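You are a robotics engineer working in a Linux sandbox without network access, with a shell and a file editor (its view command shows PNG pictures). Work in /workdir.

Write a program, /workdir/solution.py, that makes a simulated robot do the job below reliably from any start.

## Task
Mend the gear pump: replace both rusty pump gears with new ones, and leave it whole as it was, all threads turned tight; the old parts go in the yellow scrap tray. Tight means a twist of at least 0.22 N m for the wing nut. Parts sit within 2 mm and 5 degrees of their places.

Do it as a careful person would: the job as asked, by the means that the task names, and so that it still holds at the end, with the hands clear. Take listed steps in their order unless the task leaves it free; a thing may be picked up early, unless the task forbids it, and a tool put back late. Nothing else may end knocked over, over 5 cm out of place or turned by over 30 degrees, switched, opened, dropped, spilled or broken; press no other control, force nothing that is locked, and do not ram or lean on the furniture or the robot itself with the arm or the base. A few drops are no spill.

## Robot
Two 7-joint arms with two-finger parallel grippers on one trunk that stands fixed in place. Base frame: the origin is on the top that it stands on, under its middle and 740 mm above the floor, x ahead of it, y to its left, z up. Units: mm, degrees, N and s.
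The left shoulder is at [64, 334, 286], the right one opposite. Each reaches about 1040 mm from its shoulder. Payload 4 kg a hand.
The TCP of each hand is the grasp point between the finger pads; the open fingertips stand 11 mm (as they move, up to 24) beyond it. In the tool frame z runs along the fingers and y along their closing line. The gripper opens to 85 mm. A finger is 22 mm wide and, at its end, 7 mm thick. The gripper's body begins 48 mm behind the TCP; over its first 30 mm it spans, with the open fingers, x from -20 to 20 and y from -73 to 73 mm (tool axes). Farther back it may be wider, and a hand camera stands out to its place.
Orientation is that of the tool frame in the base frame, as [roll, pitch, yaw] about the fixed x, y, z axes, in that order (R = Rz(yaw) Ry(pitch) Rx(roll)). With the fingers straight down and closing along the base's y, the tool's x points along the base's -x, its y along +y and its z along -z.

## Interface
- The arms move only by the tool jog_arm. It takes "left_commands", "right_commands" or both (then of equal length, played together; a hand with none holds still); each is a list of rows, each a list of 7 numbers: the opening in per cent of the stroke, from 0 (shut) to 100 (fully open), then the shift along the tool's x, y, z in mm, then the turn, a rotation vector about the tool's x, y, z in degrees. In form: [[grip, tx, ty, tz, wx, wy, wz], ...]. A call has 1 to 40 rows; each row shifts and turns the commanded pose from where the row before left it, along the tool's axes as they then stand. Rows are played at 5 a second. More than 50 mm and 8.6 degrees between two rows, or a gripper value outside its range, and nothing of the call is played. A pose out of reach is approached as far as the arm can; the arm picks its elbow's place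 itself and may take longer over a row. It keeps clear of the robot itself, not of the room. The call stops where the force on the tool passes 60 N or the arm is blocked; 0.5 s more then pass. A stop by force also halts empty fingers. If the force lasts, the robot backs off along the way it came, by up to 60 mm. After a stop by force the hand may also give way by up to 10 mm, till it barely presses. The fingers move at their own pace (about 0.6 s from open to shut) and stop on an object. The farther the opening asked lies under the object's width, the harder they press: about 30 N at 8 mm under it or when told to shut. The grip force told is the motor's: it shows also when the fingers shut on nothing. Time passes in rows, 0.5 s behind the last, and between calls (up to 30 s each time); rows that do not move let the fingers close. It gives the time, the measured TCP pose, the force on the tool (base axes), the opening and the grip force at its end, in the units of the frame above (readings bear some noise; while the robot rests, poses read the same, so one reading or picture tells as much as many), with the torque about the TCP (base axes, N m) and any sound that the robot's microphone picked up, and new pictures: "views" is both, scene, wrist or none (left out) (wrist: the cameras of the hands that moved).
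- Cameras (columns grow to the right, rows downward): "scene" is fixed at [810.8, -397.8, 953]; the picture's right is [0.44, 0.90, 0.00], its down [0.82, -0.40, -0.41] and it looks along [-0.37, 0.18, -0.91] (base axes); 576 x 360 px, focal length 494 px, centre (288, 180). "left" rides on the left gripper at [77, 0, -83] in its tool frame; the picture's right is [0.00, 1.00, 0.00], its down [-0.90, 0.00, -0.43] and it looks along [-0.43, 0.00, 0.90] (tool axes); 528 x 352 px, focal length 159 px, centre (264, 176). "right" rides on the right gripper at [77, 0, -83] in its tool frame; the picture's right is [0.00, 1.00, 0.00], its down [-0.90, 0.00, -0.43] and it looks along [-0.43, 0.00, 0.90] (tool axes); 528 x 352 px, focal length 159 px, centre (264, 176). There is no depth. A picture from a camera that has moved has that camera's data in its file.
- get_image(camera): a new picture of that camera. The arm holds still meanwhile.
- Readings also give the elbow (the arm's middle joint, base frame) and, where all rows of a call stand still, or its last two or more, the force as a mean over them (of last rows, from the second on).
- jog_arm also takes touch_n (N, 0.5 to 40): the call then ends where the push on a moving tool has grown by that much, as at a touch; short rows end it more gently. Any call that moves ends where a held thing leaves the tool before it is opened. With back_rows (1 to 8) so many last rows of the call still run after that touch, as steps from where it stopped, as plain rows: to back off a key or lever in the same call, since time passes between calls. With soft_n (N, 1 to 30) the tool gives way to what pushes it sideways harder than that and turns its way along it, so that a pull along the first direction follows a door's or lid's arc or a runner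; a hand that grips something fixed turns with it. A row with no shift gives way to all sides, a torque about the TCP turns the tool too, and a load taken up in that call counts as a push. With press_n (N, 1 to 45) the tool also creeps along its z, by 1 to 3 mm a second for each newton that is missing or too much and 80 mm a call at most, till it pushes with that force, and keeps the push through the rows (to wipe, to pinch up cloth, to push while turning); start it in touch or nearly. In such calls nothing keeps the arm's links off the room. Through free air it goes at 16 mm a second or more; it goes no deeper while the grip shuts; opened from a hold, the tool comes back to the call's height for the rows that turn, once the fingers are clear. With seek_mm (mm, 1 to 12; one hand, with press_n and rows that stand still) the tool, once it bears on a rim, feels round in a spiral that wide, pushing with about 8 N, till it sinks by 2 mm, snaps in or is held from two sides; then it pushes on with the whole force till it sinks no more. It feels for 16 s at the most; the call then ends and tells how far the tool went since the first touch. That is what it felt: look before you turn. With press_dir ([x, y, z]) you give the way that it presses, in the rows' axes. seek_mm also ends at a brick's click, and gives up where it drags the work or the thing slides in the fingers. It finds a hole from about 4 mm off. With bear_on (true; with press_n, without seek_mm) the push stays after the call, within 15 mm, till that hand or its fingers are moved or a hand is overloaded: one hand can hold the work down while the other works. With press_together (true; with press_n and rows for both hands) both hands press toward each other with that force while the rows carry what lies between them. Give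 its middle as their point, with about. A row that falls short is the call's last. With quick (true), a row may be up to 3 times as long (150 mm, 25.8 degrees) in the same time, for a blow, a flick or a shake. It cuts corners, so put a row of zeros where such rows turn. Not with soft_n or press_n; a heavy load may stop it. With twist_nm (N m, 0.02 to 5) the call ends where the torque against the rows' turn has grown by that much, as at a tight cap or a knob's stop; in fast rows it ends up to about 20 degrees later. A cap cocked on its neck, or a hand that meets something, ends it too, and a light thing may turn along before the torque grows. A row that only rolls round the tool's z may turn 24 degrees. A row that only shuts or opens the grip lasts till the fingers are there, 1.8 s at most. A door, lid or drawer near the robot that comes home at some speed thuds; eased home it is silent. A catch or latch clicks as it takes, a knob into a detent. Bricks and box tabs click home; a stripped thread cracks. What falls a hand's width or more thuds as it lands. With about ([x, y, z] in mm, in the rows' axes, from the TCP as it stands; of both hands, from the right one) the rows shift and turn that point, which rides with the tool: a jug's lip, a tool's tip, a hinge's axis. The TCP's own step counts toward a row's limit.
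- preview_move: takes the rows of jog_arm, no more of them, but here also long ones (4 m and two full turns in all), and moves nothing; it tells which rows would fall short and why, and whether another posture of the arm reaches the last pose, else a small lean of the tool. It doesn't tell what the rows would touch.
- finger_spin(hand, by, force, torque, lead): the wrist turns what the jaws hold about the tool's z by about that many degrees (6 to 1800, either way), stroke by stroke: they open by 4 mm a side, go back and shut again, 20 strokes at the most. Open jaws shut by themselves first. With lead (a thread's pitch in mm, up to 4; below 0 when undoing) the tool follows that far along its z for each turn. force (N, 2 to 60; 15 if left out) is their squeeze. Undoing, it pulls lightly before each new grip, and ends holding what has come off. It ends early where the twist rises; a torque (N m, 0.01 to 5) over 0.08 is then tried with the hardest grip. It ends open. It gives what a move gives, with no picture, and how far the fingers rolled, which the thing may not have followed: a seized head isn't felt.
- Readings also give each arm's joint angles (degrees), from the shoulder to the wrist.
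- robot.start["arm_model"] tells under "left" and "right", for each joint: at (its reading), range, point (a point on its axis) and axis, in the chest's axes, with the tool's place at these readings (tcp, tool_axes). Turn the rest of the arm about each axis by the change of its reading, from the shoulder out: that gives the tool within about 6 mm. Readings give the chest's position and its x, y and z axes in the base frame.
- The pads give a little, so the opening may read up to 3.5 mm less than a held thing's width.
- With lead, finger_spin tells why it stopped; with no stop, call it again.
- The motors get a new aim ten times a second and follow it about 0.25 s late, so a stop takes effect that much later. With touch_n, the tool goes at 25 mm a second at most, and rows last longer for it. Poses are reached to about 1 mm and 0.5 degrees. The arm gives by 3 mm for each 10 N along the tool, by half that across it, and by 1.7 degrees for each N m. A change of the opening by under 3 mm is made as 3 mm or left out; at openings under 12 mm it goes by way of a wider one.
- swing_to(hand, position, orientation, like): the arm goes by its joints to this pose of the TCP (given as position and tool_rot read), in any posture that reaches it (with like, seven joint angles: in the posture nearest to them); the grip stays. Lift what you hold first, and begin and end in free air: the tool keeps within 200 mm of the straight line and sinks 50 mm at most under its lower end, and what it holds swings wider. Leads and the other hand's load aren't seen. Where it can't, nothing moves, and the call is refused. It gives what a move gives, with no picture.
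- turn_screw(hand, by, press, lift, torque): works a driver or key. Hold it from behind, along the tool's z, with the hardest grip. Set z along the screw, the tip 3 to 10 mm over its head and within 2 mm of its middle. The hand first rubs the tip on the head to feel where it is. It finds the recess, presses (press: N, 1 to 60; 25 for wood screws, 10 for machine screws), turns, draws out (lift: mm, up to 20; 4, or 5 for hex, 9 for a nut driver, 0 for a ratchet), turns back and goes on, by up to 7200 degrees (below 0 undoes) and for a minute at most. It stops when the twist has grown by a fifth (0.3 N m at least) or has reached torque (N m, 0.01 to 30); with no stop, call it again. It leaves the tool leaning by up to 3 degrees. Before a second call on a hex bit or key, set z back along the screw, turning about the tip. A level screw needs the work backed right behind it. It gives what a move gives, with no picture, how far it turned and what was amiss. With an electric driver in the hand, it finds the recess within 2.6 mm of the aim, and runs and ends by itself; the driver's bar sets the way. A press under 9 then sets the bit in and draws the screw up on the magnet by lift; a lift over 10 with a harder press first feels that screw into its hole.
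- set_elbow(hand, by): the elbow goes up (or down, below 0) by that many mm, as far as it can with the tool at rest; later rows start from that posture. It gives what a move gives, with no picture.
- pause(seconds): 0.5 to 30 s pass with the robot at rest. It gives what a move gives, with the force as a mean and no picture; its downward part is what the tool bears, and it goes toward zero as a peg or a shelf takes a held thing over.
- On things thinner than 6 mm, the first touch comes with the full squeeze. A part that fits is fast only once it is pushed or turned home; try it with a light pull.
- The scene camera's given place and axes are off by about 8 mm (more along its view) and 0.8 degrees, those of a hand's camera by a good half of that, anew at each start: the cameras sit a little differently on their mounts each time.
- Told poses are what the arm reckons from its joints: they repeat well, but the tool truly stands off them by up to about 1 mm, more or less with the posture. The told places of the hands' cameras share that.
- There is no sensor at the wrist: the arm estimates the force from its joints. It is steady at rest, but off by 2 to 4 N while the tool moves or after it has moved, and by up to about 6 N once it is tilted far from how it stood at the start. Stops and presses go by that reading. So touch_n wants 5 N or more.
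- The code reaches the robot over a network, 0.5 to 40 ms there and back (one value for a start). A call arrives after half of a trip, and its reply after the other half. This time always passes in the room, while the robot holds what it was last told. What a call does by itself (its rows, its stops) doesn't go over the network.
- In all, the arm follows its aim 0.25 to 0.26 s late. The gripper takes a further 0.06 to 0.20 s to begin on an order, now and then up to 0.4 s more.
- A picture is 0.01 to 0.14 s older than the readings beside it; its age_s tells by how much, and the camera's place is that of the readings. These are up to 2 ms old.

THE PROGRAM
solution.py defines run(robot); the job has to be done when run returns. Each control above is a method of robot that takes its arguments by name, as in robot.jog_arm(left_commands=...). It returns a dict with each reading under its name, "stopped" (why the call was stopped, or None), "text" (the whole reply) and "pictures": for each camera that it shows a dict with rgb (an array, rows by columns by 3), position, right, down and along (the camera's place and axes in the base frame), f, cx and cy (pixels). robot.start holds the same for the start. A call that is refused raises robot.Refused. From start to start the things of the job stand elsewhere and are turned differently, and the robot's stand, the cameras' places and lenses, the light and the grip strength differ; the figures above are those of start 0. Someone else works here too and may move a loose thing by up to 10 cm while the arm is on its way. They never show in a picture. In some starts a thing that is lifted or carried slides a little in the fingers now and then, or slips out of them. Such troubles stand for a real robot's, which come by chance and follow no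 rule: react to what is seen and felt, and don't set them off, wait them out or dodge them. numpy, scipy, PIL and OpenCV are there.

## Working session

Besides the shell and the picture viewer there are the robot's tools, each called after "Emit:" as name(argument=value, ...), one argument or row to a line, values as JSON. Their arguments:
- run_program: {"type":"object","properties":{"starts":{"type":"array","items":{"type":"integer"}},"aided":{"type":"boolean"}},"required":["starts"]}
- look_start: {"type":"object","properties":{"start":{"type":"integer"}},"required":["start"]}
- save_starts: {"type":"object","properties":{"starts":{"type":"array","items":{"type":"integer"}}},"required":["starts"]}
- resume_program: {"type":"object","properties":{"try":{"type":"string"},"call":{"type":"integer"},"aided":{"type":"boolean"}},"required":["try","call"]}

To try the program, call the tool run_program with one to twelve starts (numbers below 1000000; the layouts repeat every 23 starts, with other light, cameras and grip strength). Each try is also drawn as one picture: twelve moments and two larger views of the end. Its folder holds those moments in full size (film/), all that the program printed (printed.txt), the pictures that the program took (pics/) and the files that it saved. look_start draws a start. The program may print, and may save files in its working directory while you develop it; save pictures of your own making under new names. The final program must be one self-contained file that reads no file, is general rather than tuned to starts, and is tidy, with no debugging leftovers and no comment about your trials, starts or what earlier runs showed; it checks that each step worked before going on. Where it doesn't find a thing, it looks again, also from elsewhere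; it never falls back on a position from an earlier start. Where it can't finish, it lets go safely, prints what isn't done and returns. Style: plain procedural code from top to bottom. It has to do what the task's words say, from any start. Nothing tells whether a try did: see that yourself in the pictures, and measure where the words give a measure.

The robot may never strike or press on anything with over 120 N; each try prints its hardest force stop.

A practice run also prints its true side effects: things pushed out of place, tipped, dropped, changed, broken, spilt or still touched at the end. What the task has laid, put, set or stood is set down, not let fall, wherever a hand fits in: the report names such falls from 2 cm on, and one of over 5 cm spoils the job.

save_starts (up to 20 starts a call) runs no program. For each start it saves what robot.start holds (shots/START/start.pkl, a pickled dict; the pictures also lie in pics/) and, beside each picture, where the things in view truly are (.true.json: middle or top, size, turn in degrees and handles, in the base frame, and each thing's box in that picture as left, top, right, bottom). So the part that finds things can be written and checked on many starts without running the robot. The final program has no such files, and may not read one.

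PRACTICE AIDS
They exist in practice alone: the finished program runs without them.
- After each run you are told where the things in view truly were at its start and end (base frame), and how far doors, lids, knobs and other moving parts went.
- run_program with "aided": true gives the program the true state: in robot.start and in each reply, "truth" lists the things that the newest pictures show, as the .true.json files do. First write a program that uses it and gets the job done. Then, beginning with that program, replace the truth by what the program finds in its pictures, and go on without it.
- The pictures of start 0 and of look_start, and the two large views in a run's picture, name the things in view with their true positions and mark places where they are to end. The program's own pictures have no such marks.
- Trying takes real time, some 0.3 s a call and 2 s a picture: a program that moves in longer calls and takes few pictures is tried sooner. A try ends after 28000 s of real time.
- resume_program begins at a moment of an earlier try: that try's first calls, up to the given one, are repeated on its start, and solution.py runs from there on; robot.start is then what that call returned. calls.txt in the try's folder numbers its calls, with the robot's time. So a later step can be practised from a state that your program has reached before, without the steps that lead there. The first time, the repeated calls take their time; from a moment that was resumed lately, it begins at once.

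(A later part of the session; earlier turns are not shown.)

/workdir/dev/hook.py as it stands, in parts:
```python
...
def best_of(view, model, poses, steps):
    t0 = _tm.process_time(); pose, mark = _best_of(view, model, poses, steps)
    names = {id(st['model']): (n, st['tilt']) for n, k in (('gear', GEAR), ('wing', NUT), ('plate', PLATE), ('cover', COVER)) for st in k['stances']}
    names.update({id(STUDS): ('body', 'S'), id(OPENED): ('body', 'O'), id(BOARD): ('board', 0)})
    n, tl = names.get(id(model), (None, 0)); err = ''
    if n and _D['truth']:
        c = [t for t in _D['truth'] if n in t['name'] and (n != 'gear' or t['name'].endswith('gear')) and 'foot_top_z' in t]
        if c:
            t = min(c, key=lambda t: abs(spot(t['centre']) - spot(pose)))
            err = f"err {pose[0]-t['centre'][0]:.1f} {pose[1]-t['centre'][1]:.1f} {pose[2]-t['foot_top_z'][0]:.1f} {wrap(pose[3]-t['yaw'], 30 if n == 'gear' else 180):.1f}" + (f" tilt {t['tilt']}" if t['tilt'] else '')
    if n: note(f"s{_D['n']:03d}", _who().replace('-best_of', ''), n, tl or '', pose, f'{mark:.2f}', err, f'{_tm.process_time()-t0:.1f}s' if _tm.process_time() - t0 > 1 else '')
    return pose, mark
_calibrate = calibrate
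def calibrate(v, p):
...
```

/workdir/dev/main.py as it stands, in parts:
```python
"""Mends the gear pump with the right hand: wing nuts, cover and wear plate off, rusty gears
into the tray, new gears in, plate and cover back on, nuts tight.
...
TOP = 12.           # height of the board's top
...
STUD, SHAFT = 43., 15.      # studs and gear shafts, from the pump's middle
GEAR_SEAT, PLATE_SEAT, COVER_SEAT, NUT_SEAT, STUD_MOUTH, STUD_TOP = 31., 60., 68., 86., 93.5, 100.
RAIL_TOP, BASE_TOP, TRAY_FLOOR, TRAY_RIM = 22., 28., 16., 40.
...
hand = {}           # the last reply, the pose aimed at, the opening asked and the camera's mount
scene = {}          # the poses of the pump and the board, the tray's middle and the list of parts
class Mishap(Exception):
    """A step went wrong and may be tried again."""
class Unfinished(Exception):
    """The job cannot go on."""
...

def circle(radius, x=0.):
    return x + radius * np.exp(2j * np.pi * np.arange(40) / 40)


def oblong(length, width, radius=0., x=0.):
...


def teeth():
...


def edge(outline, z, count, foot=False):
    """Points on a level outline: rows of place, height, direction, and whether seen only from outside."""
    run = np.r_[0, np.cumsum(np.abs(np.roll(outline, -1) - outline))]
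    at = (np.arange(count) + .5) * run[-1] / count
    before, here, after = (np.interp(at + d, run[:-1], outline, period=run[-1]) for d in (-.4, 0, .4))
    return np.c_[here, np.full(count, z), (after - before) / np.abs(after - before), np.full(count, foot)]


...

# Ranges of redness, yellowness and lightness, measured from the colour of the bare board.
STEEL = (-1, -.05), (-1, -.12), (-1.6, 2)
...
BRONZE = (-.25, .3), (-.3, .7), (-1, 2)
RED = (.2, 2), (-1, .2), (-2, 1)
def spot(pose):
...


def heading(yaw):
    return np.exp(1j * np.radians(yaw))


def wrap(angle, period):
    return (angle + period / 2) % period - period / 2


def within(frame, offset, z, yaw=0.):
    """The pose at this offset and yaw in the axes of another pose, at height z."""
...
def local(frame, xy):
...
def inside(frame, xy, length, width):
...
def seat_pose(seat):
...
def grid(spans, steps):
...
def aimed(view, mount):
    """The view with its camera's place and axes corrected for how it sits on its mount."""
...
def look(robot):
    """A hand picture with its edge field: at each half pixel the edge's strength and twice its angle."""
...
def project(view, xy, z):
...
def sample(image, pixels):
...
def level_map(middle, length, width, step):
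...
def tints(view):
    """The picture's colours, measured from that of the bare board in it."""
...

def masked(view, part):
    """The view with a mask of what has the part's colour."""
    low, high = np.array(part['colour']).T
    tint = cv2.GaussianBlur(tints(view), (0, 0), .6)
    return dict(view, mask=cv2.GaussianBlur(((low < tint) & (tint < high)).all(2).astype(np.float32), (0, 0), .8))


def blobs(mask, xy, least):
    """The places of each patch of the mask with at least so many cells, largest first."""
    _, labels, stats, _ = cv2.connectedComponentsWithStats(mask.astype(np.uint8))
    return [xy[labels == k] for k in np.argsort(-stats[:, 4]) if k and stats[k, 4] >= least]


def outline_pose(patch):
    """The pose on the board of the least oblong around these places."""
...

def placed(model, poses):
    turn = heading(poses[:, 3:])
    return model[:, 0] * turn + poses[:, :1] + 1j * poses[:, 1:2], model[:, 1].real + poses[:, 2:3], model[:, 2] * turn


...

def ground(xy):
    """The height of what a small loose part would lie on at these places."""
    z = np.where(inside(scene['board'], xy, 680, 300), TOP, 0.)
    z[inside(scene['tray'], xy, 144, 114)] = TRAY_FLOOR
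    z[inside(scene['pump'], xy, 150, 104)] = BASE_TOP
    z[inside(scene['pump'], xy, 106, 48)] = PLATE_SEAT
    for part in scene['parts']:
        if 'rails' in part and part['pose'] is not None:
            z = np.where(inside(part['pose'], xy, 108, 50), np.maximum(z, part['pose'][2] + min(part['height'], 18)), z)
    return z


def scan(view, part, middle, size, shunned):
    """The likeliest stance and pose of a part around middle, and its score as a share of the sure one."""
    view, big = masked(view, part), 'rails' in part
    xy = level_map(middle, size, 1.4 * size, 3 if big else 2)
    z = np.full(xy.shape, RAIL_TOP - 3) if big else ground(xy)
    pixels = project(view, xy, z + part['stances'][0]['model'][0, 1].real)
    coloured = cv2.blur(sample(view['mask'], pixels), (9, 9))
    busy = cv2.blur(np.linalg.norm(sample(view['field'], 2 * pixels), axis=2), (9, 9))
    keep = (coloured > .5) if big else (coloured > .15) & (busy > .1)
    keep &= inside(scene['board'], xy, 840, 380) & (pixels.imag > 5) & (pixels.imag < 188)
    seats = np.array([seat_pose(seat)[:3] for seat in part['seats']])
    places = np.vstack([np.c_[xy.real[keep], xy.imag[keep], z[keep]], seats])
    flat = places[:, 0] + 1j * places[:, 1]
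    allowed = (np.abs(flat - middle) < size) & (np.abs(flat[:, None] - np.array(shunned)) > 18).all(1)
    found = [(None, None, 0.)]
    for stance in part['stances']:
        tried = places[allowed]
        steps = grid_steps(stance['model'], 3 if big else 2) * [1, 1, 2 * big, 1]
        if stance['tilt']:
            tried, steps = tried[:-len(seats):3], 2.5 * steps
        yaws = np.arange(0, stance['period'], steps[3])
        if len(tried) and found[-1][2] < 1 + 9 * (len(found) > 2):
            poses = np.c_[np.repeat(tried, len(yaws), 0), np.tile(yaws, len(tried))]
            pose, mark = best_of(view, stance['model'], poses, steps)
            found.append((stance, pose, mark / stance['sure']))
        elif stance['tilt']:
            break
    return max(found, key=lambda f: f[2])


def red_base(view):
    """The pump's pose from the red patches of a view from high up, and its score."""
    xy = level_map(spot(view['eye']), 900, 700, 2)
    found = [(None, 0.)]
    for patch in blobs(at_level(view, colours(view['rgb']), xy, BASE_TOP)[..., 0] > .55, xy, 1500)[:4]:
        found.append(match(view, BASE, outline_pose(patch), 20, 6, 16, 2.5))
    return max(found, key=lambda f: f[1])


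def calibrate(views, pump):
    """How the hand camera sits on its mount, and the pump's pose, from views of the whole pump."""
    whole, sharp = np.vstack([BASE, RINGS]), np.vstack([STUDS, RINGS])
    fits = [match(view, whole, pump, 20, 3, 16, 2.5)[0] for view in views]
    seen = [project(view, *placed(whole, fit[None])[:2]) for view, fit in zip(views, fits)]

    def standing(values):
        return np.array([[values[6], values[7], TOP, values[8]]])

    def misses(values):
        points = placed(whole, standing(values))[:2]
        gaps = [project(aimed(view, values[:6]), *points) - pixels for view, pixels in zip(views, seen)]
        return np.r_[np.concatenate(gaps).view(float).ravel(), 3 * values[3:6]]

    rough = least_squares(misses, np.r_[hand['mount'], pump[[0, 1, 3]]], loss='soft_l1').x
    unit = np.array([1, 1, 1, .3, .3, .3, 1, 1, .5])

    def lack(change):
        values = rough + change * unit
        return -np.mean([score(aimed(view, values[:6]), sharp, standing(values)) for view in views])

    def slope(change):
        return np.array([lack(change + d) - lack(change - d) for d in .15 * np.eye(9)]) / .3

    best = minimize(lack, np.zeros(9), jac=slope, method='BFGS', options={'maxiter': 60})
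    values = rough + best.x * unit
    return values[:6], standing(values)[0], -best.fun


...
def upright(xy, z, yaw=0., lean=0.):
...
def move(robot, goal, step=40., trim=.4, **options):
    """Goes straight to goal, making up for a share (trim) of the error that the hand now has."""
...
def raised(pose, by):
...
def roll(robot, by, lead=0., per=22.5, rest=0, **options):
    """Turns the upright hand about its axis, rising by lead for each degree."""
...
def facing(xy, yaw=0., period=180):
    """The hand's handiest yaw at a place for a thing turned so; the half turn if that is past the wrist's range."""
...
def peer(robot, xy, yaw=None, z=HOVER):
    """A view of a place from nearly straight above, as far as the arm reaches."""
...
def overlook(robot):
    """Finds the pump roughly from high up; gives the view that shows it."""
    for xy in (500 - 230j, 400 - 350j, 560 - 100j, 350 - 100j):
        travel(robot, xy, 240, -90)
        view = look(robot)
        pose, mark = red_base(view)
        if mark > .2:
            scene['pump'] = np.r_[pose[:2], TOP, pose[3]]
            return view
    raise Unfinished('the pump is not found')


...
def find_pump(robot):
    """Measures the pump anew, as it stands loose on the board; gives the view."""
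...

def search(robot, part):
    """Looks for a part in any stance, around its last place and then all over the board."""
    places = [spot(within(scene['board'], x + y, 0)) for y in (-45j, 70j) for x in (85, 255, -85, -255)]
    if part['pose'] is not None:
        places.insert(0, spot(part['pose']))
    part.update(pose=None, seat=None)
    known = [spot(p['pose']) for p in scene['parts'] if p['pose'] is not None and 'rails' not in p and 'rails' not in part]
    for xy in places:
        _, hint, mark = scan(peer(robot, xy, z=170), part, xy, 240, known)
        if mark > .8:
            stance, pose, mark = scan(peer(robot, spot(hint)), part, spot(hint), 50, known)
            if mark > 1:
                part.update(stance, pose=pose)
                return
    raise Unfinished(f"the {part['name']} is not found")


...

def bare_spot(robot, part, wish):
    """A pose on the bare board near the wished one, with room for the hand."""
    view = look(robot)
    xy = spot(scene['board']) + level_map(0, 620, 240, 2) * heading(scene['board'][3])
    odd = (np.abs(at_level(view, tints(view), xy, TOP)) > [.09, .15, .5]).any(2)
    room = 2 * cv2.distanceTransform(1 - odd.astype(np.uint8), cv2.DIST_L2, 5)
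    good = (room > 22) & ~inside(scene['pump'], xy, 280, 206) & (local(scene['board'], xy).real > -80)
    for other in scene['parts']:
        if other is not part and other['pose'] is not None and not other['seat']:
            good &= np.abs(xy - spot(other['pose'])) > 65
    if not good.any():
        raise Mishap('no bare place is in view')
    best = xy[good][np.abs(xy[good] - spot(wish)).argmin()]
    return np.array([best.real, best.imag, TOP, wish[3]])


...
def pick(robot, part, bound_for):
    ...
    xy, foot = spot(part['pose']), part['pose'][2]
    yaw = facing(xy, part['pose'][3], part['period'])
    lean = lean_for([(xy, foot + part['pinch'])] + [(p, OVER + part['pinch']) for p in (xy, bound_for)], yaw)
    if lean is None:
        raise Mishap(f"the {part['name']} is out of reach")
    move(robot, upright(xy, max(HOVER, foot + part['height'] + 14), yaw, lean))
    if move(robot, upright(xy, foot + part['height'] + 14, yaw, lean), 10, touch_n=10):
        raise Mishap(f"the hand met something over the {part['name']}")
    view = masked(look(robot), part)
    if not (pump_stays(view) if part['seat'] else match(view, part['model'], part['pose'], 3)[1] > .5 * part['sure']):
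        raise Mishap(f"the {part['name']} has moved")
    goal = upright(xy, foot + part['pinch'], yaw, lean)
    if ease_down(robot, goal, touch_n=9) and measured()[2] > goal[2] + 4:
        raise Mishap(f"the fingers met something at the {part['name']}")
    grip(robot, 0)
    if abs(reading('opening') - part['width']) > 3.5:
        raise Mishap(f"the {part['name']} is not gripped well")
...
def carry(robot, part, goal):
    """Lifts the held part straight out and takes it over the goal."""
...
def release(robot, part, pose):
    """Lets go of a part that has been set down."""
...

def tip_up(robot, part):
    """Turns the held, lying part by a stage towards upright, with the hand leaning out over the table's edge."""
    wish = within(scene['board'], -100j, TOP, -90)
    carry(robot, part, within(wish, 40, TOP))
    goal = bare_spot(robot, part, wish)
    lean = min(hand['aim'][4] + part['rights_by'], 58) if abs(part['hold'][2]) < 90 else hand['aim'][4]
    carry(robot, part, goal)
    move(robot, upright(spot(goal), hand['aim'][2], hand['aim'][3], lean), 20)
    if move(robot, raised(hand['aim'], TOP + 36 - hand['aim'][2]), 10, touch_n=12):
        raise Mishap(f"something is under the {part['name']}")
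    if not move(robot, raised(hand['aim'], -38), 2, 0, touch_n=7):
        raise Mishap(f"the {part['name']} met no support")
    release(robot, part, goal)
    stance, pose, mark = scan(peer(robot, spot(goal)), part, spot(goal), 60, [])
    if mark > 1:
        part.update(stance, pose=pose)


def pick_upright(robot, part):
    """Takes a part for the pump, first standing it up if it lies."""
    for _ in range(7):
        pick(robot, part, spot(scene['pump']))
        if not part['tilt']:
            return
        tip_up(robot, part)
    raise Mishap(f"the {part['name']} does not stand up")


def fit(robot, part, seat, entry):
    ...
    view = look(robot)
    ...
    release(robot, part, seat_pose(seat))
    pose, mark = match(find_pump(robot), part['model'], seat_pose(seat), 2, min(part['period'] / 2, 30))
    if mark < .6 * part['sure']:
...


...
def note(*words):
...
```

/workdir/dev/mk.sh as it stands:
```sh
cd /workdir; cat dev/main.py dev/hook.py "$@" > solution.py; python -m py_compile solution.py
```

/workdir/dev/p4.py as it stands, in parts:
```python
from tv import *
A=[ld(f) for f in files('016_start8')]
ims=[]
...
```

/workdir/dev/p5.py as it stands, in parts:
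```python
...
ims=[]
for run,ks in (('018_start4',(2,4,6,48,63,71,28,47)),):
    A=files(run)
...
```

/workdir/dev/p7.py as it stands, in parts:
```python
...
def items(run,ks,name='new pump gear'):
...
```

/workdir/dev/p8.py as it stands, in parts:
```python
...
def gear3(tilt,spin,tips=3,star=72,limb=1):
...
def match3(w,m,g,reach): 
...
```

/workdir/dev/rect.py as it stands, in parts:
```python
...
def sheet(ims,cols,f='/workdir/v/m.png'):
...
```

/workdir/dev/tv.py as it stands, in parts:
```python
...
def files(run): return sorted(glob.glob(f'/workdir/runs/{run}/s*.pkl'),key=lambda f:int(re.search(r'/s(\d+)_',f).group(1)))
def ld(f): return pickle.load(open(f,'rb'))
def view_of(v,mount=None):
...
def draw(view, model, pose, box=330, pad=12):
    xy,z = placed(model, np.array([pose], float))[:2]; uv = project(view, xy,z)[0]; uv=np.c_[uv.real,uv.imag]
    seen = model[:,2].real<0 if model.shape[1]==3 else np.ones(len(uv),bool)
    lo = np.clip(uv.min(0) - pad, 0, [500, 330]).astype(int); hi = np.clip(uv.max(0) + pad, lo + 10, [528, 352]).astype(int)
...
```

View /workdir/v/m.png

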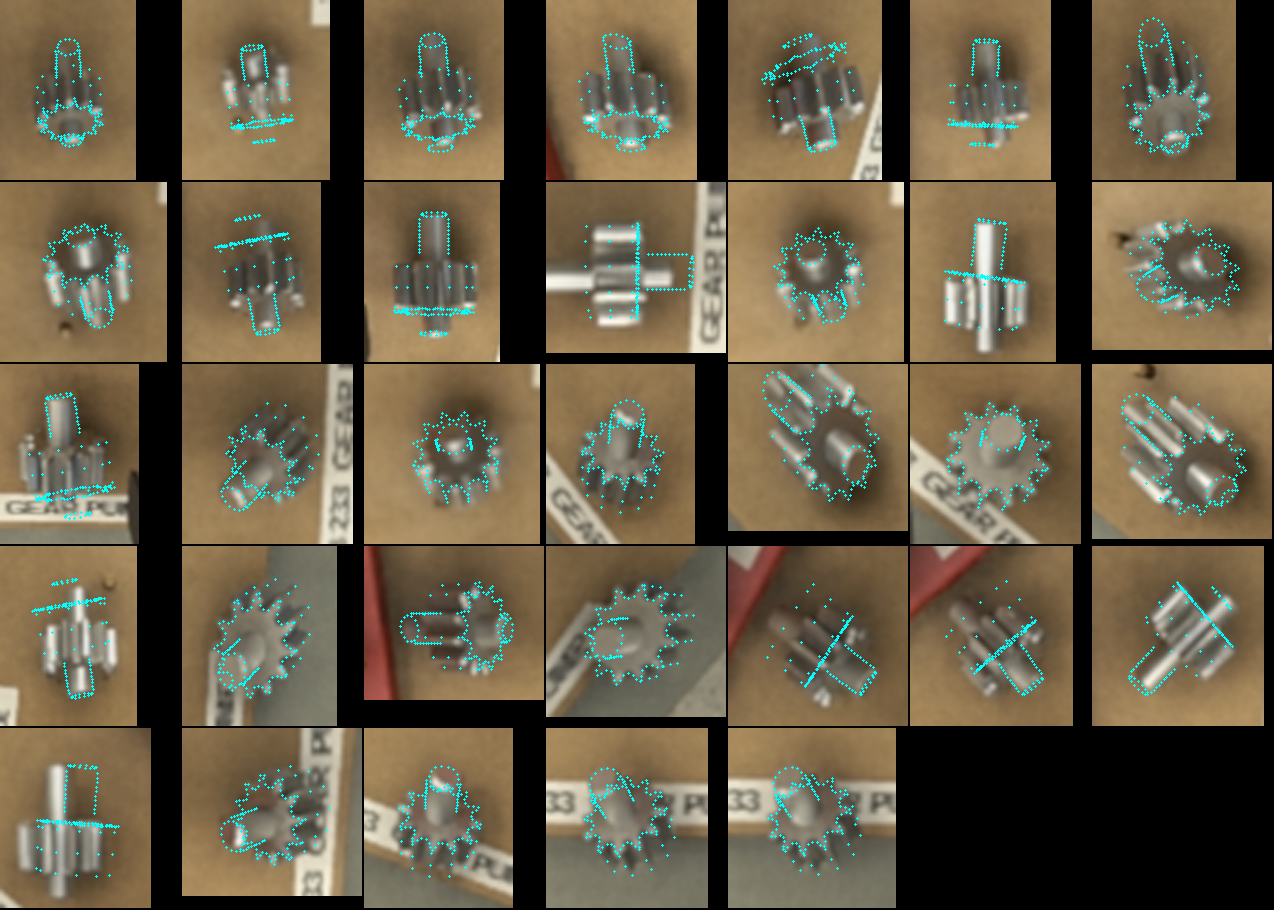

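```bash
cd /workdir && cat > dev/p9.py <<'E'
from p8 import *
LAM=[.5]
def score4(view,m,poses):
    poses=np.atleast_2d(poses)
    if len(poses)>200: return np.concatenate([score4(view,m,poses[k:k+200]) for k in range(0,len(poses),200)])
    turn=heading(poses[:,3:]); xy=(m[:,0]+1j*m[:,1])*turn+poses[:,:1]+1j*poses[:,1:2]; z=m[:,2]+poses[:,2:3]
    px=project(view,xy,z); sl=(project(view,xy+(m[:,3]+1j*m[:,4])*turn,z+m[:,5])-px)**2
    f=sample(view['field'],2*px+.5+.5j); fit=(f[...,0]*sl.real+f[...,1]*sl.imag)/(np.abs(sl)+1e-9)
    e=spot(view['eye'])-xy; n=(m[:,6]+1j*m[:,7])*turn
    c=((e*n.conj()).real+(view['eye'][2]-z)*m[:,8])/np.hypot(np.abs(e),view['eye'][2]-z)
    seen=np.where(np.abs(m[:,6:]).sum(1)>0,np.clip(2*c,0,1),1)
    return (fit*seen).sum(1)/np.sqrt(seen.sum(1)*100)-LAM[0]*(1-sample(view['mask'],px)).mean(1)
main.score=lambda v,m,p: np.mean([score4(x,m,p) for x in v],0) if isinstance(v,list) else score4(v,m,p)
def wide(w,k): return dict(w,mask=cv2.GaussianBlur(cv2.dilate(w['mask'],np.ones((k,k))),(0,0),.5))
def test(ws,t,M):
    r=[max([match3(ws,m,np.r_[t['centre'][:2],12,0.],8)+(i,) for i,m in enumerate(ms)],key=lambda x:x[1]) for ms in M.values()]
    b=int(np.argmax([x[1] for x in r])); ok=abs(list(M)[b]-t['tilt'])<8
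    return ok,r,b
if __name__=='__main__':
  M={t:[gear3(t,s) for s in(0,10,20)] for t in(44,90,119)}
  I=list(items('019_start2',[14,15,16,17,18,19,22,23,25,26,27,29,30,31,35,42,43,45,48,49,52,53,56,58]))
  out=[]
  for lam,k in((.5,3),(1,3),(.5,1)):
    LAM[0]=lam; o=[]
    for n,w,t in I:
        ok,r,b=test(wide(w,k),t,M); o.append(f"{n} {t['tilt']:3d} "+' '.join('%5.2f'%x[1] for x in r)+' %4.0f'%wrap(r[b][0][3],360)+('   ' if ok else ' XX'))
    for name,sel in(('g1',lambda n,t:15<=n<=19 and t['centre'][0]>450),('g1 3',lambda n,t:15<=n<=17 and t['centre'][0]>450),('g2',lambda n,t:n in(14,19,25,26) and t['centre'][0]<450),('90',lambda n,t:n in(25,26) and t['tilt']==90)):
        S=[(wide(w,k),t) for n,w,t in I if sel(n,t)]; ok,r,b=test([s[0] for s in S],S[0][1],M)
        o.append(f"{name:6s} "+' '.join('%5.2f'%x[1] for x in r)+' %4.0f'%wrap(r[b][0][3],360)+('   ' if ok else ' XX'))
    out.append(o)
  for l in zip(*out): print(' | '.join(l))
E
cd dev && time python p9.py
```

```text
14 119  0.08  0.05  0.12 -176    | 14 119  0.00 -0.06  0.04 -177    | 14 119  0.01 -0.04  0.03 -177   
14 119  0.13 -0.01  0.08  177 XX | 14 119  0.08 -0.11  0.03  178 XX | 14 119  0.06 -0.06 -0.00  177 XX
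15 119  0.03  0.03  0.06 -168    | 15 119 -0.08 -0.06 -0.04 -169    | 15 119 -0.03 -0.05 -0.01 -169   
16 119  0.11  0.07  0.12 -166    | 16 119  0.08  0.00  0.05  114 XX | 16 119  0.07  0.01  0.05  114 XX
17 119  0.05  0.01  0.03 -132 XX | 17 119 -0.04 -0.10 -0.07 -132 XX | 17 119 -0.02 -0.05 -0.04 -124 XX
18 119  0.11 -0.01  0.12 -171    | 18 119  0.05 -0.10  0.05 -171    | 18 119  0.04 -0.09 -0.02 -177 XX
19 119  0.16 -0.00  0.17 -169    | 19 119  0.10 -0.12  0.08   -1 XX | 19 119  0.10 -0.05  0.10 -169   
19 119  0.10 -0.02  0.10   12    | 19 119  0.03 -0.13  0.01 -171 XX | 19 119  0.04 -0.07  0.05   12   
22 119  0.03  0.01  0.02    6 XX | 22 119 -0.08 -0.08 -0.08 -165    | 22 119 -0.03 -0.05 -0.04    6 XX
23 119  0.09 -0.04  0.15 -170    | 23 119  0.01 -0.16  0.05 -170    | 23 119  0.04 -0.10  0.03 -169 XX
25  90  0.03  0.16  0.04   91    | 25  90 -0.07  0.09 -0.05  -88    | 25  90 -0.01  0.09 -0.01   91   
25 119  0.15 -0.06  0.15 -175 XX | 25 119  0.05 -0.22  0.04 -174 XX | 25 119  0.09 -0.09  0.09 -175 XX
26  90  0.09  0.21  0.09  -91    | 26  90  0.01  0.14  0.02  -91    | 26  90  0.04  0.09  0.03  -97   
26 119  0.12 -0.03  0.15    9    | 26 119  0.01 -0.20  0.06    9    | 26 119  0.10 -0.07  0.10 -170 XX
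27  90  0.11  0.14  0.21  -98 XX | 27  90  0.12  0.09  0.19  -90 XX | 27  90  0.11  0.10  0.16  -91 XX
29  45  0.08  0.10  0.09  -58 XX | 29  45 -0.03  0.02 -0.00  -58 XX | 29  45  0.01 -0.00  0.01  -50   
29 119  0.12 -0.05  0.14   14    | 29 119  0.03 -0.18  0.03 -173 XX | 29 119  0.06 -0.11  0.08   14   
30  45  0.24  0.07  0.13  -48    | 30  45  0.17  0.03  0.07  -48    | 30  45  0.17  0.01  0.10  -48   
30 119  0.14  0.00  0.21   12    | 30 119  0.05 -0.15  0.12   12    | 30 119  0.10 -0.05  0.16   12   
31  45  0.37  0.08  0.19  -47    | 31  45  0.36  0.03  0.16  -47    | 31  45  0.34  0.03  0.16  -47   
31 119  0.14  0.01  0.19   10    | 31 119  0.08 -0.09  0.12   12    | 31 119  0.09 -0.01  0.13   10   
35 119  0.09  0.11  0.09    5 XX | 35 119  0.03  0.04  0.03    5 XX | 35 119  0.05  0.06  0.03    5 XX
42  44  0.31  0.14  0.16  -42    | 42  44  0.30  0.12  0.16  -42    | 42  44  0.29  0.12  0.15  -42   
42 119 -0.02 -0.07  0.03  -89    | 42 119 -0.20 -0.29 -0.18  -89    | 42 119 -0.10 -0.13 -0.03  -89   
43  44  0.36  0.13  0.18  -52    | 43  44  0.36  0.12  0.18  -52    | 43  44  0.36  0.12  0.18  -52   
43 119  0.03  0.01  0.01  -99 XX | 43 119 -0.07 -0.15 -0.13  -99 XX | 43 119 -0.03 -0.04 -0.06  -99 XX
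45 118  0.04  0.05  0.03  -86 XX | 45 118 -0.07 -0.06 -0.10  -85 XX | 45 118 -0.03 -0.03 -0.06  -87 XX
48  90  0.02  0.13  0.01  -46    | 48  90 -0.07  0.06 -0.09  -47    | 48  90 -0.03  0.03 -0.05  -47   
49  90  0.05  0.15  0.05  -49    | 49  90 -0.04  0.11 -0.02  -49    | 49  90  0.00  0.07 -0.01  -46   
52  44  0.18  0.14  0.18  -66 XX | 52  44  0.11  0.12  0.14  -66 XX | 52  44  0.12  0.12  0.12  -67 XX
53  44  0.21  0.16  0.17  -74    | 53  44  0.15  0.16  0.15  178 XX | 53  44  0.15  0.12  0.13  -74   
56  43  0.27  0.12  0.15  -60    | 56  43  0.25  0.12  0.13  -60    | 56  43  0.24  0.11  0.13  -60   
58  43  0.26  0.13  0.14  -59    | 58  43  0.24  0.12  0.14  -59    | 58  43  0.23  0.10  0.13  -59   
g1     -0.01 -0.04  0.05 -170    | g1     -0.12 -0.15 -0.04 -170    | g1     -0.07 -0.11 -0.04 -170   
g1 3   -0.02 -0.03  0.02 -172    | g1 3   -0.13 -0.15 -0.09 -170    | g1 3   -0.08 -0.10 -0.05 -172   
g2      0.08 -0.07  0.10   13    | g2      0.01 -0.19  0.01 -172 XX | g2      0.02 -0.13  0.04   13   
90      0.05  0.16  0.06  -88    | 90     -0.05  0.09 -0.03  -88    | 90      0.00  0.08 -0.01   91   
real	0m53.160s
user	0m53.163s
sys	0m0.331s
```

```bash
cd /workdir && cat > dev/p10.py <<'E'
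from tv import *
C=[]
for run in ('018_start4','016_start8'):
  for f in files(run):
    v=ld(f); w=None
    for t in v['truth'] or []:
        if t['name']=='wing nut' and 'pic' in v:
            w=w or aimed(v['pic'],v['state']['mount'])
            p=project(w,np.array([spot(t['centre'])]),t['centre'][2])[0]; d=np.array(t['centre'])-w['eye']
            obl=np.degrees(np.arctan2(np.hypot(*d[:2]),-d[2])); side=abs(np.sin(np.arctan2(d[1],d[0])-np.radians(t['yaw'])))
            if 30<p.real<500 and 30<p.imag<215 and obl>33: C.append((np.linalg.norm(d),obl,side,f,p,t,w))
C.sort(key=lambda c:c[0]); ims=[]
for c in [c for c in C if c[2]>.8][:8]+[c for c in C if c[2]<.5][:4]:
    d,obl,side,f,p,t,w=c; x,y=int(p.real),int(p.imag); r=int(4500/d)
    im=np.pad(w['rgb'],((90,90),(90,90),(0,0)))[y+90-r:y+90+r,x+90-r:x+90+r,::-1]
    im=cv2.resize(im,(320,320),interpolation=cv2.INTER_CUBIC).copy(); cv2.putText(im,f"d{d:.0f} o{obl:.0f} yaw{t['yaw']:.0f}",(2,14),0,.5,(0,255,255),1); ims.append(im)
sheet(ims,4); print(t)
E
cd dev && python p10.py
```

```text
{'name': 'wing nut', 'centre': [542.0, -78.0, 23.0], 'size': [38.0, 16.0, 22.0], 'yaw': 11.0, 'tilt': 0, 'foot_top_z': [12.0, 34.0]}
```

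View /workdir/v/m.png

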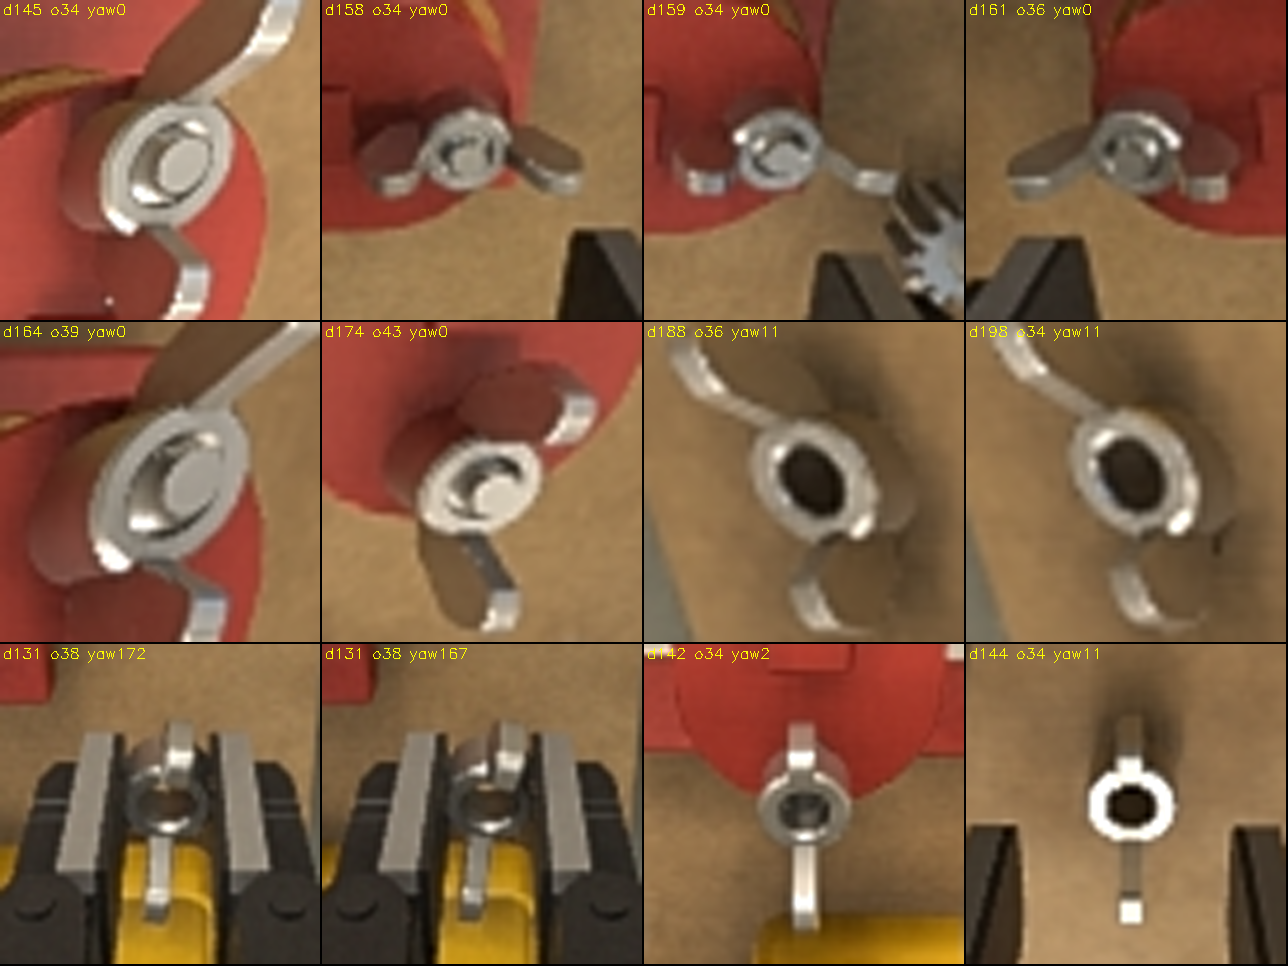

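```bash
cd /workdir && cp dev/main.py dev/main_v3.py && python - <<'E'
import re
s=open('dev/main.py').read()
def between(a,b,new):
    global s
    i=s.index(a); j=s.index(b,i); s=s[:i]+new+s[j:]
def rep(a,b,n=1):
    global s
    assert s.count(a)>=1,a
    s=s.replace(a,b) if n==0 else s.replace(a,b,n)
between('def edge(outline','# Ranges of redness','''def edge(outline, z, count, faces=1):
    """Points on a level outline, each with its direction and the way it faces: up, down (-1) or out (0)."""
    run = np.r_[0, np.cumsum(np.abs(np.roll(outline, -1) - outline))]
    at = (np.arange(count) + .5) * run[-1] / count
    before, here, after = (np.interp(at + d, run[:-1], outline, period=run[-1]) for d in (-.4, 0, .4))
    way = (after - before) / np.abs(after - before)
    flat = np.c_[here, way, -1j * way * (faces == 0)]
    return np.dstack([flat.real, flat.imag, np.tile([z, 0, faces], (count, 1))])


def rod(xy, low, high, count, faces):
    """Points on an upright edge that faces this level way."""
    return np.array([[[xy.real, xy.imag, z], [0, 0, 1], [faces.real, faces.imag, 0]] for z in np.linspace(low, high, count)])


def slab(outline, height, count):
    return np.vstack([edge(outline, height, count), edge(outline, 0, count, 0)])


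def turned(model, axes, angles):
    return model @ Rotation.from_euler(axes, angles, degrees=True).as_matrix().T


def gear_edges(spin):
    """A gear's edges as seen from its side, with its teeth turned by spin."""
    wheel = [edge(teeth(), 29, 72), edge(teeth(), 9, 72, -1)] + [rod(16 * heading(a), 11, 27, 3, heading(a)) for a in range(0, 360, 30)]
    stubs = [edge(circle(5.3), 49, 18), edge(circle(5.3), 0, 18, -1), rod(6j, 33, 47, 12, 1), rod(-6j, 33, 47, 12, 1)]
    return np.vstack([turned(np.vstack(wheel), 'z', spin)] + stubs)


def nut_edges():
    """A wing nut's edges as seen from its side, with the wings along y."""
    wing = np.array([1 + 8j, 6 + 14j, 14 + 19j, 19 + 18.5j, 21.7 + 15j, 20 + 12j, 10 + 7.5j])
    wings = turned(np.vstack([edge(wing, 1.8, 40), edge(wing.conj(), 1.8, 40)]), 'yz', [-90, 180])
    return np.vstack([wings, edge(circle(7.7), 10, 24, 0), edge(circle(7.7), 0, 24, 0), edge(circle(4), 0, 12, -1)])


def lying(edges, centre, tilt, **more):
    """The stance of a part tipped over by tilt, with its centre over the origin and its top towards -x."""
    model = turned(edges - [[0, 0, centre], [0, 0, 0], [0, 0, 0]], 'y', -tilt)
    low = model[:, 0, 2].min()
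    model[:, 0, 2] -= low
    return dict(model=model, tilt=tilt, period=360, height=model[:, 0, 2].max(), pinch=max(-low - 5, 8.5), **more)


BOARD = edge(oblong(679, 298), 0, 300)
BASE = slab(oblong(150, 104.3), 15, 170)
RINGS = np.vstack([edge(circle(7.7, x), 84, 30) for x in (-STUD, STUD)])
STUDS = np.vstack([BASE[np.abs(BASE[:, 1, 0]) > .9]] + [edge(circle(3.2, x), 88, 40) for x in (-STUD, STUD)])
POCKETS = np.vstack([edge(circle(17.6, x), 47.6, 50) for x in (-SHAFT, SHAFT)])
OPENED = np.vstack([STUDS, edge(oblong(106.5, 47.5, 23.7), 47.6, 80),
                    POCKETS[np.hypot(np.abs(POCKETS[:, 0, 0]) - SHAFT, POCKETS[:, 0, 1]) > 17.4]])

# A kind of part has its seats in the pump and its stances, the upright one first. Of each stance, model: its
# edges; period: the turn that leaves it alike; pinch: the grip's height; width: the opening on it; gape: the
# opening to pass it; sure: the score that tells it is there.
GEAR = dict(seats=[(x, GEAR_SEAT + z) for x in (-SHAFT, SHAFT) for z in (0, 9, 20)], stances=[
    dict(model=np.vstack([edge(teeth(), 29, 132), edge(circle(4.75), 49, 26)]),
         tilt=0, period=30, height=49, pinch=41, width=12, gape=28, sure=.24),
    *(lying(gear_edges(spin), 19, tilt, width=33, gape=56, sure=.1) for tilt in (44, 90, 119) for spin in (0, 10, 20))])
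NUT = dict(seats=[(x, STUD_MOUTH) for x in (-STUD, STUD)], stances=[
    dict(model=np.vstack([edge(circle(7.7), 10, 40), edge(circle(4), 10, 22)]
                         + [edge(oblong(6, 4, x=x), 20.8, 16) for x in (-14, 14)]),
         tilt=0, period=180, height=22, pinch=10, width=16, gape=32, sure=.36),
    *(lying(nut_edges(), 14, tilt, width=37, gape=52, sure=.1) for tilt in (90, 117))])
PLATE = dict(seats=[(0, PLATE_SEAT)], rails=-165 - 10j, stances=[
    dict(model=np.vstack([slab(oblong(113.3, 55.4, 27.7), 6.7, 100)]
                         + [edge(circle(r, x), 6.7, 20) for r, x in ((4, -STUD), (6, -SHAFT), (6, SHAFT), (4, STUD))]),
         tilt=0, period=180, height=8, pinch=4.5, width=56, gape=75, sure=.25)])
COVER = dict(seats=[(0, COVER_SEAT)], rails=-165 + 74j, stances=[
    dict(model=np.vstack([slab(oblong(107.8, 49.5, 24.7), 16.8, 100)]
                         + [edge(circle(4.2, x), 17, 20) for x in (-STUD, STUD)]),
         tilt=0, period=180, height=21, pinch=8, width=50, gape=70, sure=.25)])

''')
# helpers first
i=s.index('def heading(yaw)'); j=s.index('def wrap(')
h=s[i:j]; s=s[:i]+s[j:]; rep('def circle(radius',h+'def circle(radius')
between('def placed(model','def ground(xy)','''def placed(points, poses):
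    """The places and heights of a model's points at each pose."""
    return (points[:, :2] @ [1, 1j]) * heading(poses[:, 3:]) + poses[:, :2] @ [[1], [1j]], points[:, 2] + poses[:, 2:3]


def agreement(view, model, poses):
    """How well a view follows the model's edges at each pose, 1 at best; less where they leave its mask."""
    points, ways, faces = model.transpose(1, 0, 2)
    pixels = project(view, *placed(points, poses))
    slope = (project(view, *placed(points + ways, poses)) - pixels) ** 2
    field = sample(view['field'], 2 * pixels + .5 + .5j)
    fit = (field[..., 0] * slope.real + field[..., 1] * slope.imag) / (np.abs(slope) + 1e-9)
    eye = (spot(view['eye']) - poses[:, :2] @ [1, 1j]) / heading(poses[:, 3])
    seen = np.c_[eye.real, eye.imag, view['eye'][2] - poses[:, 2]] @ faces.T > (points * faces).sum(1)
    marks = (fit * seen).sum(1) / np.maximum(seen.sum(1), 1)
    return marks + .5 * (sample(view['mask'], pixels).mean(1) - 1) if 'mask' in view else marks


def score(views, model, poses):
    return np.concatenate([np.mean([agreement(view, model, poses[k:k + 200]) for view in views], axis=0)
                           for k in range(0, len(poses), 200)])


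def grid_steps(model, step):
    return step * np.array([1, 1, 1.5, 70 / np.hypot(*model[:, 0, :2].T).max()])


def best_of(views, model, poses, steps):
    """Refines the likeliest of these poses by shrinking steps; gives the best and its score."""
    best = poses[np.argsort(-score(views, model[::2], poses))[:8]]
    around = grid(steps > 0, [1] * 4) * steps
    for share in (.6, .4, .25, .15, .08, .04):
        poses = (best[:, None] + share * around).reshape(-1, 4)
        marks = score(views, model, poses)
        best = poses[marks.reshape(len(best), -1).argmax(1) + np.arange(len(best)) * len(around)]
    return poses[marks.argmax()], marks.max()


def match(views, model, guess, reach, turn=0., rise=0., step=1.5):
    """The model's best pose within reach (mm), turn (degrees) and rise (mm) of the guess, and its score."""
    spans, steps = np.array([reach, reach, rise, turn]), grid_steps(model, step)
    return best_of(views, model, guess + grid(spans, steps), steps * (spans > 0))


''')
between('def masked(view','def blobs(','''def mask_of(view, part):
    """What in the picture has the part's colour."""
    low, high = np.array(part['colour']).T
    tint = cv2.GaussianBlur(tints(view), (0, 0), .6)
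    return cv2.GaussianBlur(((low < tint) & (tint < high)).all(2).astype(np.float32), (0, 0), .8)


''')
between('def scan(view','def red_base(','''def scan(view, part, middle, size, shunned):
    """The likeliest upright pose of a part around middle, and its score."""
    model, big = part['stances'][0]['model'], 'rails' in part
    xy = level_map(middle, size, 1.4 * size, 3 if big else 2)
    z = np.full(xy.shape, RAIL_TOP - 3) if big else ground(xy)
    pixels = project(view, xy, z + model[0, 0, 2])
    coloured = cv2.blur(sample(mask_of(view, part), pixels), (9, 9))
    busy = cv2.blur(np.linalg.norm(sample(view['field'], 2 * pixels), axis=2), (9, 9))
    keep = (coloured > .5) if big else (coloured > .15) & (busy > .1)
    keep &= inside(scene['board'], xy, 840, 380) & (pixels.imag > 5) & (pixels.imag < 188)
    places = np.vstack([np.c_[xy.real[keep], xy.imag[keep], z[keep]], [seat_pose(seat)[:3] for seat in part['seats']]])
    flat = places[:, :2] @ [1, 1j]
    places = places[(np.abs(flat - middle) < size) & (np.abs(flat[:, None] - np.array(shunned)) > 18).all(1)]
    if not len(places):
        return None, 0.
    steps = grid_steps(model, 3 if big else 2) * [1, 1, 2 * big, 1]
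    yaws = np.arange(0, part['stances'][0]['period'], steps[3])
    return best_of([view], model, np.c_[np.repeat(places, len(yaws), 0), np.tile(yaws, len(places))], steps)


''')
rep("match(view, BASE, outline_pose(patch)","match([view], BASE, outline_pose(patch)")
rep("[match(view, whole, pump,","[match([view], whole, pump,")
rep("*placed(whole, fit[None])[:2])","*placed(whole[:, 0], fit[None]))")
rep("placed(whole, standing(values))[:2]","placed(whole[:, 0], standing(values))")
rep("return -np.mean([score(aimed(view, values[:6]), sharp, standing(values)) for view in views])","return -score([aimed(view, values[:6]) for view in views], sharp, standing(values))[0]")
s=re.sub(r'match\(view, ','match([view], ',s)
rep("match(find_pump(robot), ","match([find_pump(robot)], ",0)
between('def search(robot','def bare_spot(','''def examine(robot, part, xy):
    """The likeliest lying stance and pose of a part near a place, from four sides, and their score."""
    yaw, views = facing(xy), []
    for aside in (100j, -100, -100j, 50):
        view = peer(robot, xy + aside * heading(yaw), yaw)
        views.append(dict(view, mask=cv2.dilate(mask_of(view, part), np.ones((3, 3)))))
    guess = np.r_[xy.real, xy.imag, ground(np.array([xy])), 0]
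    return max(((stance, *match(views, stance['model'], guess, 10, 180, step=2.5)) for stance in part['stances'][1:]),
               key=lambda found: found[2])


def search(robot, part):
    """Looks for a part in any stance, around its last place and then all over the board."""
    places = [spot(within(scene['board'], x + y, 0)) for y in (-45j, 70j) for x in (85, 255, -85, -255)]
    if part['pose'] is not None:
        places.insert(0, spot(part['pose']))
    part.update(part['stances'][0], pose=None, seat=None)
    known = [spot(p['pose']) for p in scene['parts'] if p['pose'] is not None and 'rails' not in p and 'rails' not in part]
    for xy in places:
        hint, mark = scan(peer(robot, xy, z=170), part, xy, 240, known)
        if mark > .8 * part['sure']:
            pose, mark = scan(peer(robot, spot(hint)), part, spot(hint), 50, known)
            if mark > part['sure']:
                part['pose'] = pose
                return
    raise Unfinished(f"the {part['name']} is not found")


def sight(robot, part, sure=1.):
    """Measures an upright part from straight above its last place; tells whether it is there."""
    if part['pose'] is None or part['tilt']:
        return False
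    xy = spot(part['pose'])
    view = peer(robot, xy, facing(xy, part['pose'][3], part['period']))
    pose, mark = match([view], part['model'], part['pose'], 6, min(part['period'] / 2, 30))
    if mark > sure * part['sure']:
        part['pose'] = pose
    return mark > sure * part['sure']


''')
rep("view = masked(look(robot), part)","view = look(robot)")
between('def tip_up(robot','def pick_upright(','''def tip_up(robot, part):
    """Turns the held, lying part towards upright, with the hand leaning out over the table's edge."""
    wish = within(scene['board'], -85j, TOP, -90)
    carry(robot, part, within(wish, 40, TOP))
    goal = bare_spot(robot, part, wish)
    lean = min(hand['aim'][4] + part['tilt'], 78) if abs(part['hold'][2]) < 90 else hand['aim'][4]
    carry(robot, part, goal)
    move(robot, upright(spot(goal), hand['aim'][2], hand['aim'][3], lean), 20)
    if move(robot, raised(hand['aim'], TOP + 32 - hand['aim'][2]), 10, touch_n=12):
        raise Mishap(f"something is under the {part['name']}")
    if not move(robot, raised(hand['aim'], -34), 2, 0, touch_n=7):
        raise Mishap(f"the {part['name']} met no support")
    release(robot, part, goal)
    part.update(part['stances'][0], pose=goal + [0, 0, 0, 90])


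''')
rep("def bare_spot(robot, part, wish):","def bare_spot(robot, part, wish):")
rep("~inside(scene['pump'], xy, 280, 206)","~inside(scene['pump'], xy, 280, 196)")
open('dev/main.py','w').write(s)
h=open('dev/hook.py').read()
h=h.replace("""    n, tl = names.get(id(model), (None, 0)); err = ''""","""    n, tl = names.get(id(model), (None, 0)); err = ''
    if tl and not isinstance(tl, str) and len(view) > 1: return pose, mark""")
h=h.replace("_calibrate = calibrate","""_examine = examine
def examine(robot, part, xy):
    st, pose, mark = _examine(robot, part, xy)
    c = [t for t in _D['truth'] or [] if part['name'].split()[-1] == t['name'].split()[-1]]
    t = min(c, key=lambda t: abs(spot(t['centre']) - spot(pose))) if c else None
    note(f"s{_D['n']:03d} EXAMINE", np.round(xy), st['tilt'], pose, f'{mark:.2f}', t and (t['centre'], t['tilt'])); return st, pose, mark
_calibrate = calibrate""")
open('dev/hook.py','w').write(h)
t=open('dev/tv.py').read()
t=t.replace("xy,z = placed(model, np.array([pose], float))[:2]","xy,z = placed(model[:,0], np.array([pose], float))").replace("seen = model[:,2].real<0 if model.shape[1]==3 else np.ones(len(uv),bool)","e=local(pose,spot(view['eye'])); seen = ((np.r_[e.real,e.imag,view['eye'][2]-pose[2]]-model[:,0])*model[:,2]).sum(1)>0")
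open('dev/tv.py','w').write(t)
E
cat > dev/p11.py <<'E'
from tv import *
A=files('018_start4')
V=[view_of(ld(f),np.zeros(6)) for f in A[:7]]; p,m=red_base(V[0]); t=time.time(); print(p,m,calibrate(V,np.r_[p[:2],12,p[3]]),time.time()-t)
for k,M in((15,GEAR),(22,NUT),(29,COVER),(32,PLATE)):
    v=ld(A[k-1]); w=view_of(v); xy=spot(w['eye']); t=time.time()
    scene['parts']=[]; print(scan(w,dict(M,colour={15:STEEL,22:STEEL,29:RED,32:BRONZE}[k]),xy,240,[]),time.time()-t)
A=files('019_start2'); part=dict(GEAR,colour=STEEL); vs=[]
for k in(16,18,17,19):
    w=view_of(ld(A[k-1])); vs.append(dict(w,mask=cv2.dilate(mask_of(w,part),np.ones((3,3)))))
t=time.time()
for st in GEAR['stances'][1:]: print(st['tilt'],'%.1f %.1f'%(st['pinch'],st['height']),*match(vs,st['model'],np.r_[494,-283,12,0.],10,180,step=2.5))
print(time.time()-t,[(s['pinch'],s['height']) for s in NUT['stances']]); print(nut_edges()[[0,20,45]])
E
cd dev && python p11.py; grep -n " 50[2-7]\.[0-9] s" ../runs/018_start4/calls.txt; python - <<'E'
from tv import *
v=ld(files('018_start4')[40]); s=v['state']; print({k:x for k,x in s['scene'].items() if k!='parts'},s['mount']); [print(p['name'],p['pose']) for p in s['scene']['parts']]
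E
```

```text
[ 476.67 -190.     11.03    0.27] 0.5446223433305636 (array([ 2.62, -4.01,  2.72,  0.48, -0.88,  0.17]), array([ 475.56, -182.98,   12.  ,   -0.37]), np.float64(0.5499922426507392)) 1.8813135623931885
(array([ 345.71, -180.99,   12.  ,    2.77]), np.float64(0.6462484751004205)) 0.03321075439453125
(array([411.68, -78.17,  12.  , 166.96]), np.float64(0.6771225504010256)) 0.12257862091064453
(array([ 312.66, -118.91,   22.51,   -1.13]), np.float64(0.5662636662247528)) 0.16297698020935059
(array([ 311.43, -203.12,   20.35,   -0.3 ]), np.float64(0.6943303577775376)) 1.681156873703003
44 13.4 43.6 [ 489.35 -285.5    12.      4.84] -0.027334585439051408
44 13.2 43.4 [ 491.3  -283.1    12.     11.66] -0.02006322487301481
44 13.3 43.5 [ 489.15 -284.25   12.     10.53] -0.0174355751039316
90 11.2 32.4 [ 490.4  -286.03   12.   -167.05] -0.03759724419389458
90 10.9 31.8 [ 490.25 -285.5    12.   -168.08] -0.03474565170919415
90 11.0 32.0 [ 490.1  -285.25   12.   -168.65] -0.048806534253775416
119 14.1 38.1 [ 490.95 -284.43   12.   -172.62] 0.06591866239853354
119 14.1 37.9 [ 490.75 -283.85   12.   -169.58] 0.09080421795671542
119 14.1 37.9 [ 491.05 -283.45   12.   -168.06] 0.04866019165658779
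1.27534818649292 [(10, 22), (8.5, np.float64(15.242000370970938)), (8.5, np.float64(18.120626769612095))]
[[[  1.8   -8.48   1.4 ]
  [ -0.    -0.77   0.64]
  [  1.    -0.     0.  ]]

 [[  1.8  -15.8   21.09]
  [ -0.     0.79   0.61]
  [  1.    -0.     0.  ]]

 [[  1.8   13.29   5.41]
  [ -0.     0.77   0.64]
  [  1.    -0.     0.  ]]]
318:318 502.7 s jog_arm
319:319 504.1 s jog_arm
320:320 505.8 s jog_arm
321:321 505.8 s get_image
322:322 507.6 s jog_arm
323:323 507.6 s get_image
{'pump': array([ 475.93, -184.18,   12.  ,   -0.13]), 'board': array([ 476.5 , -194.4 ,   12.  ,   -0.31]), 'tray': array([ 688. , -141.4,   12. ,    0. ])} [ 2.62 -4.    2.72  0.48 -0.88  0.16]
wing nut [411.67 -78.21  12.   -12.87]
wing nut [542.36 -78.88  12.    10.34]
cover [ 312.67 -118.91   22.     -1.11]
wear plate [ 311.06 -203.12   22.     -0.24]
rusty gear [ 647.94 -151.15   16.     -1.69]
rusty gear [ 692.23 -171.03   16.    -16.4 ]
new gear [ 715.82 -335.82   12.     21.95]
new gear [477.13 -78.66  12.    -0.05]
```

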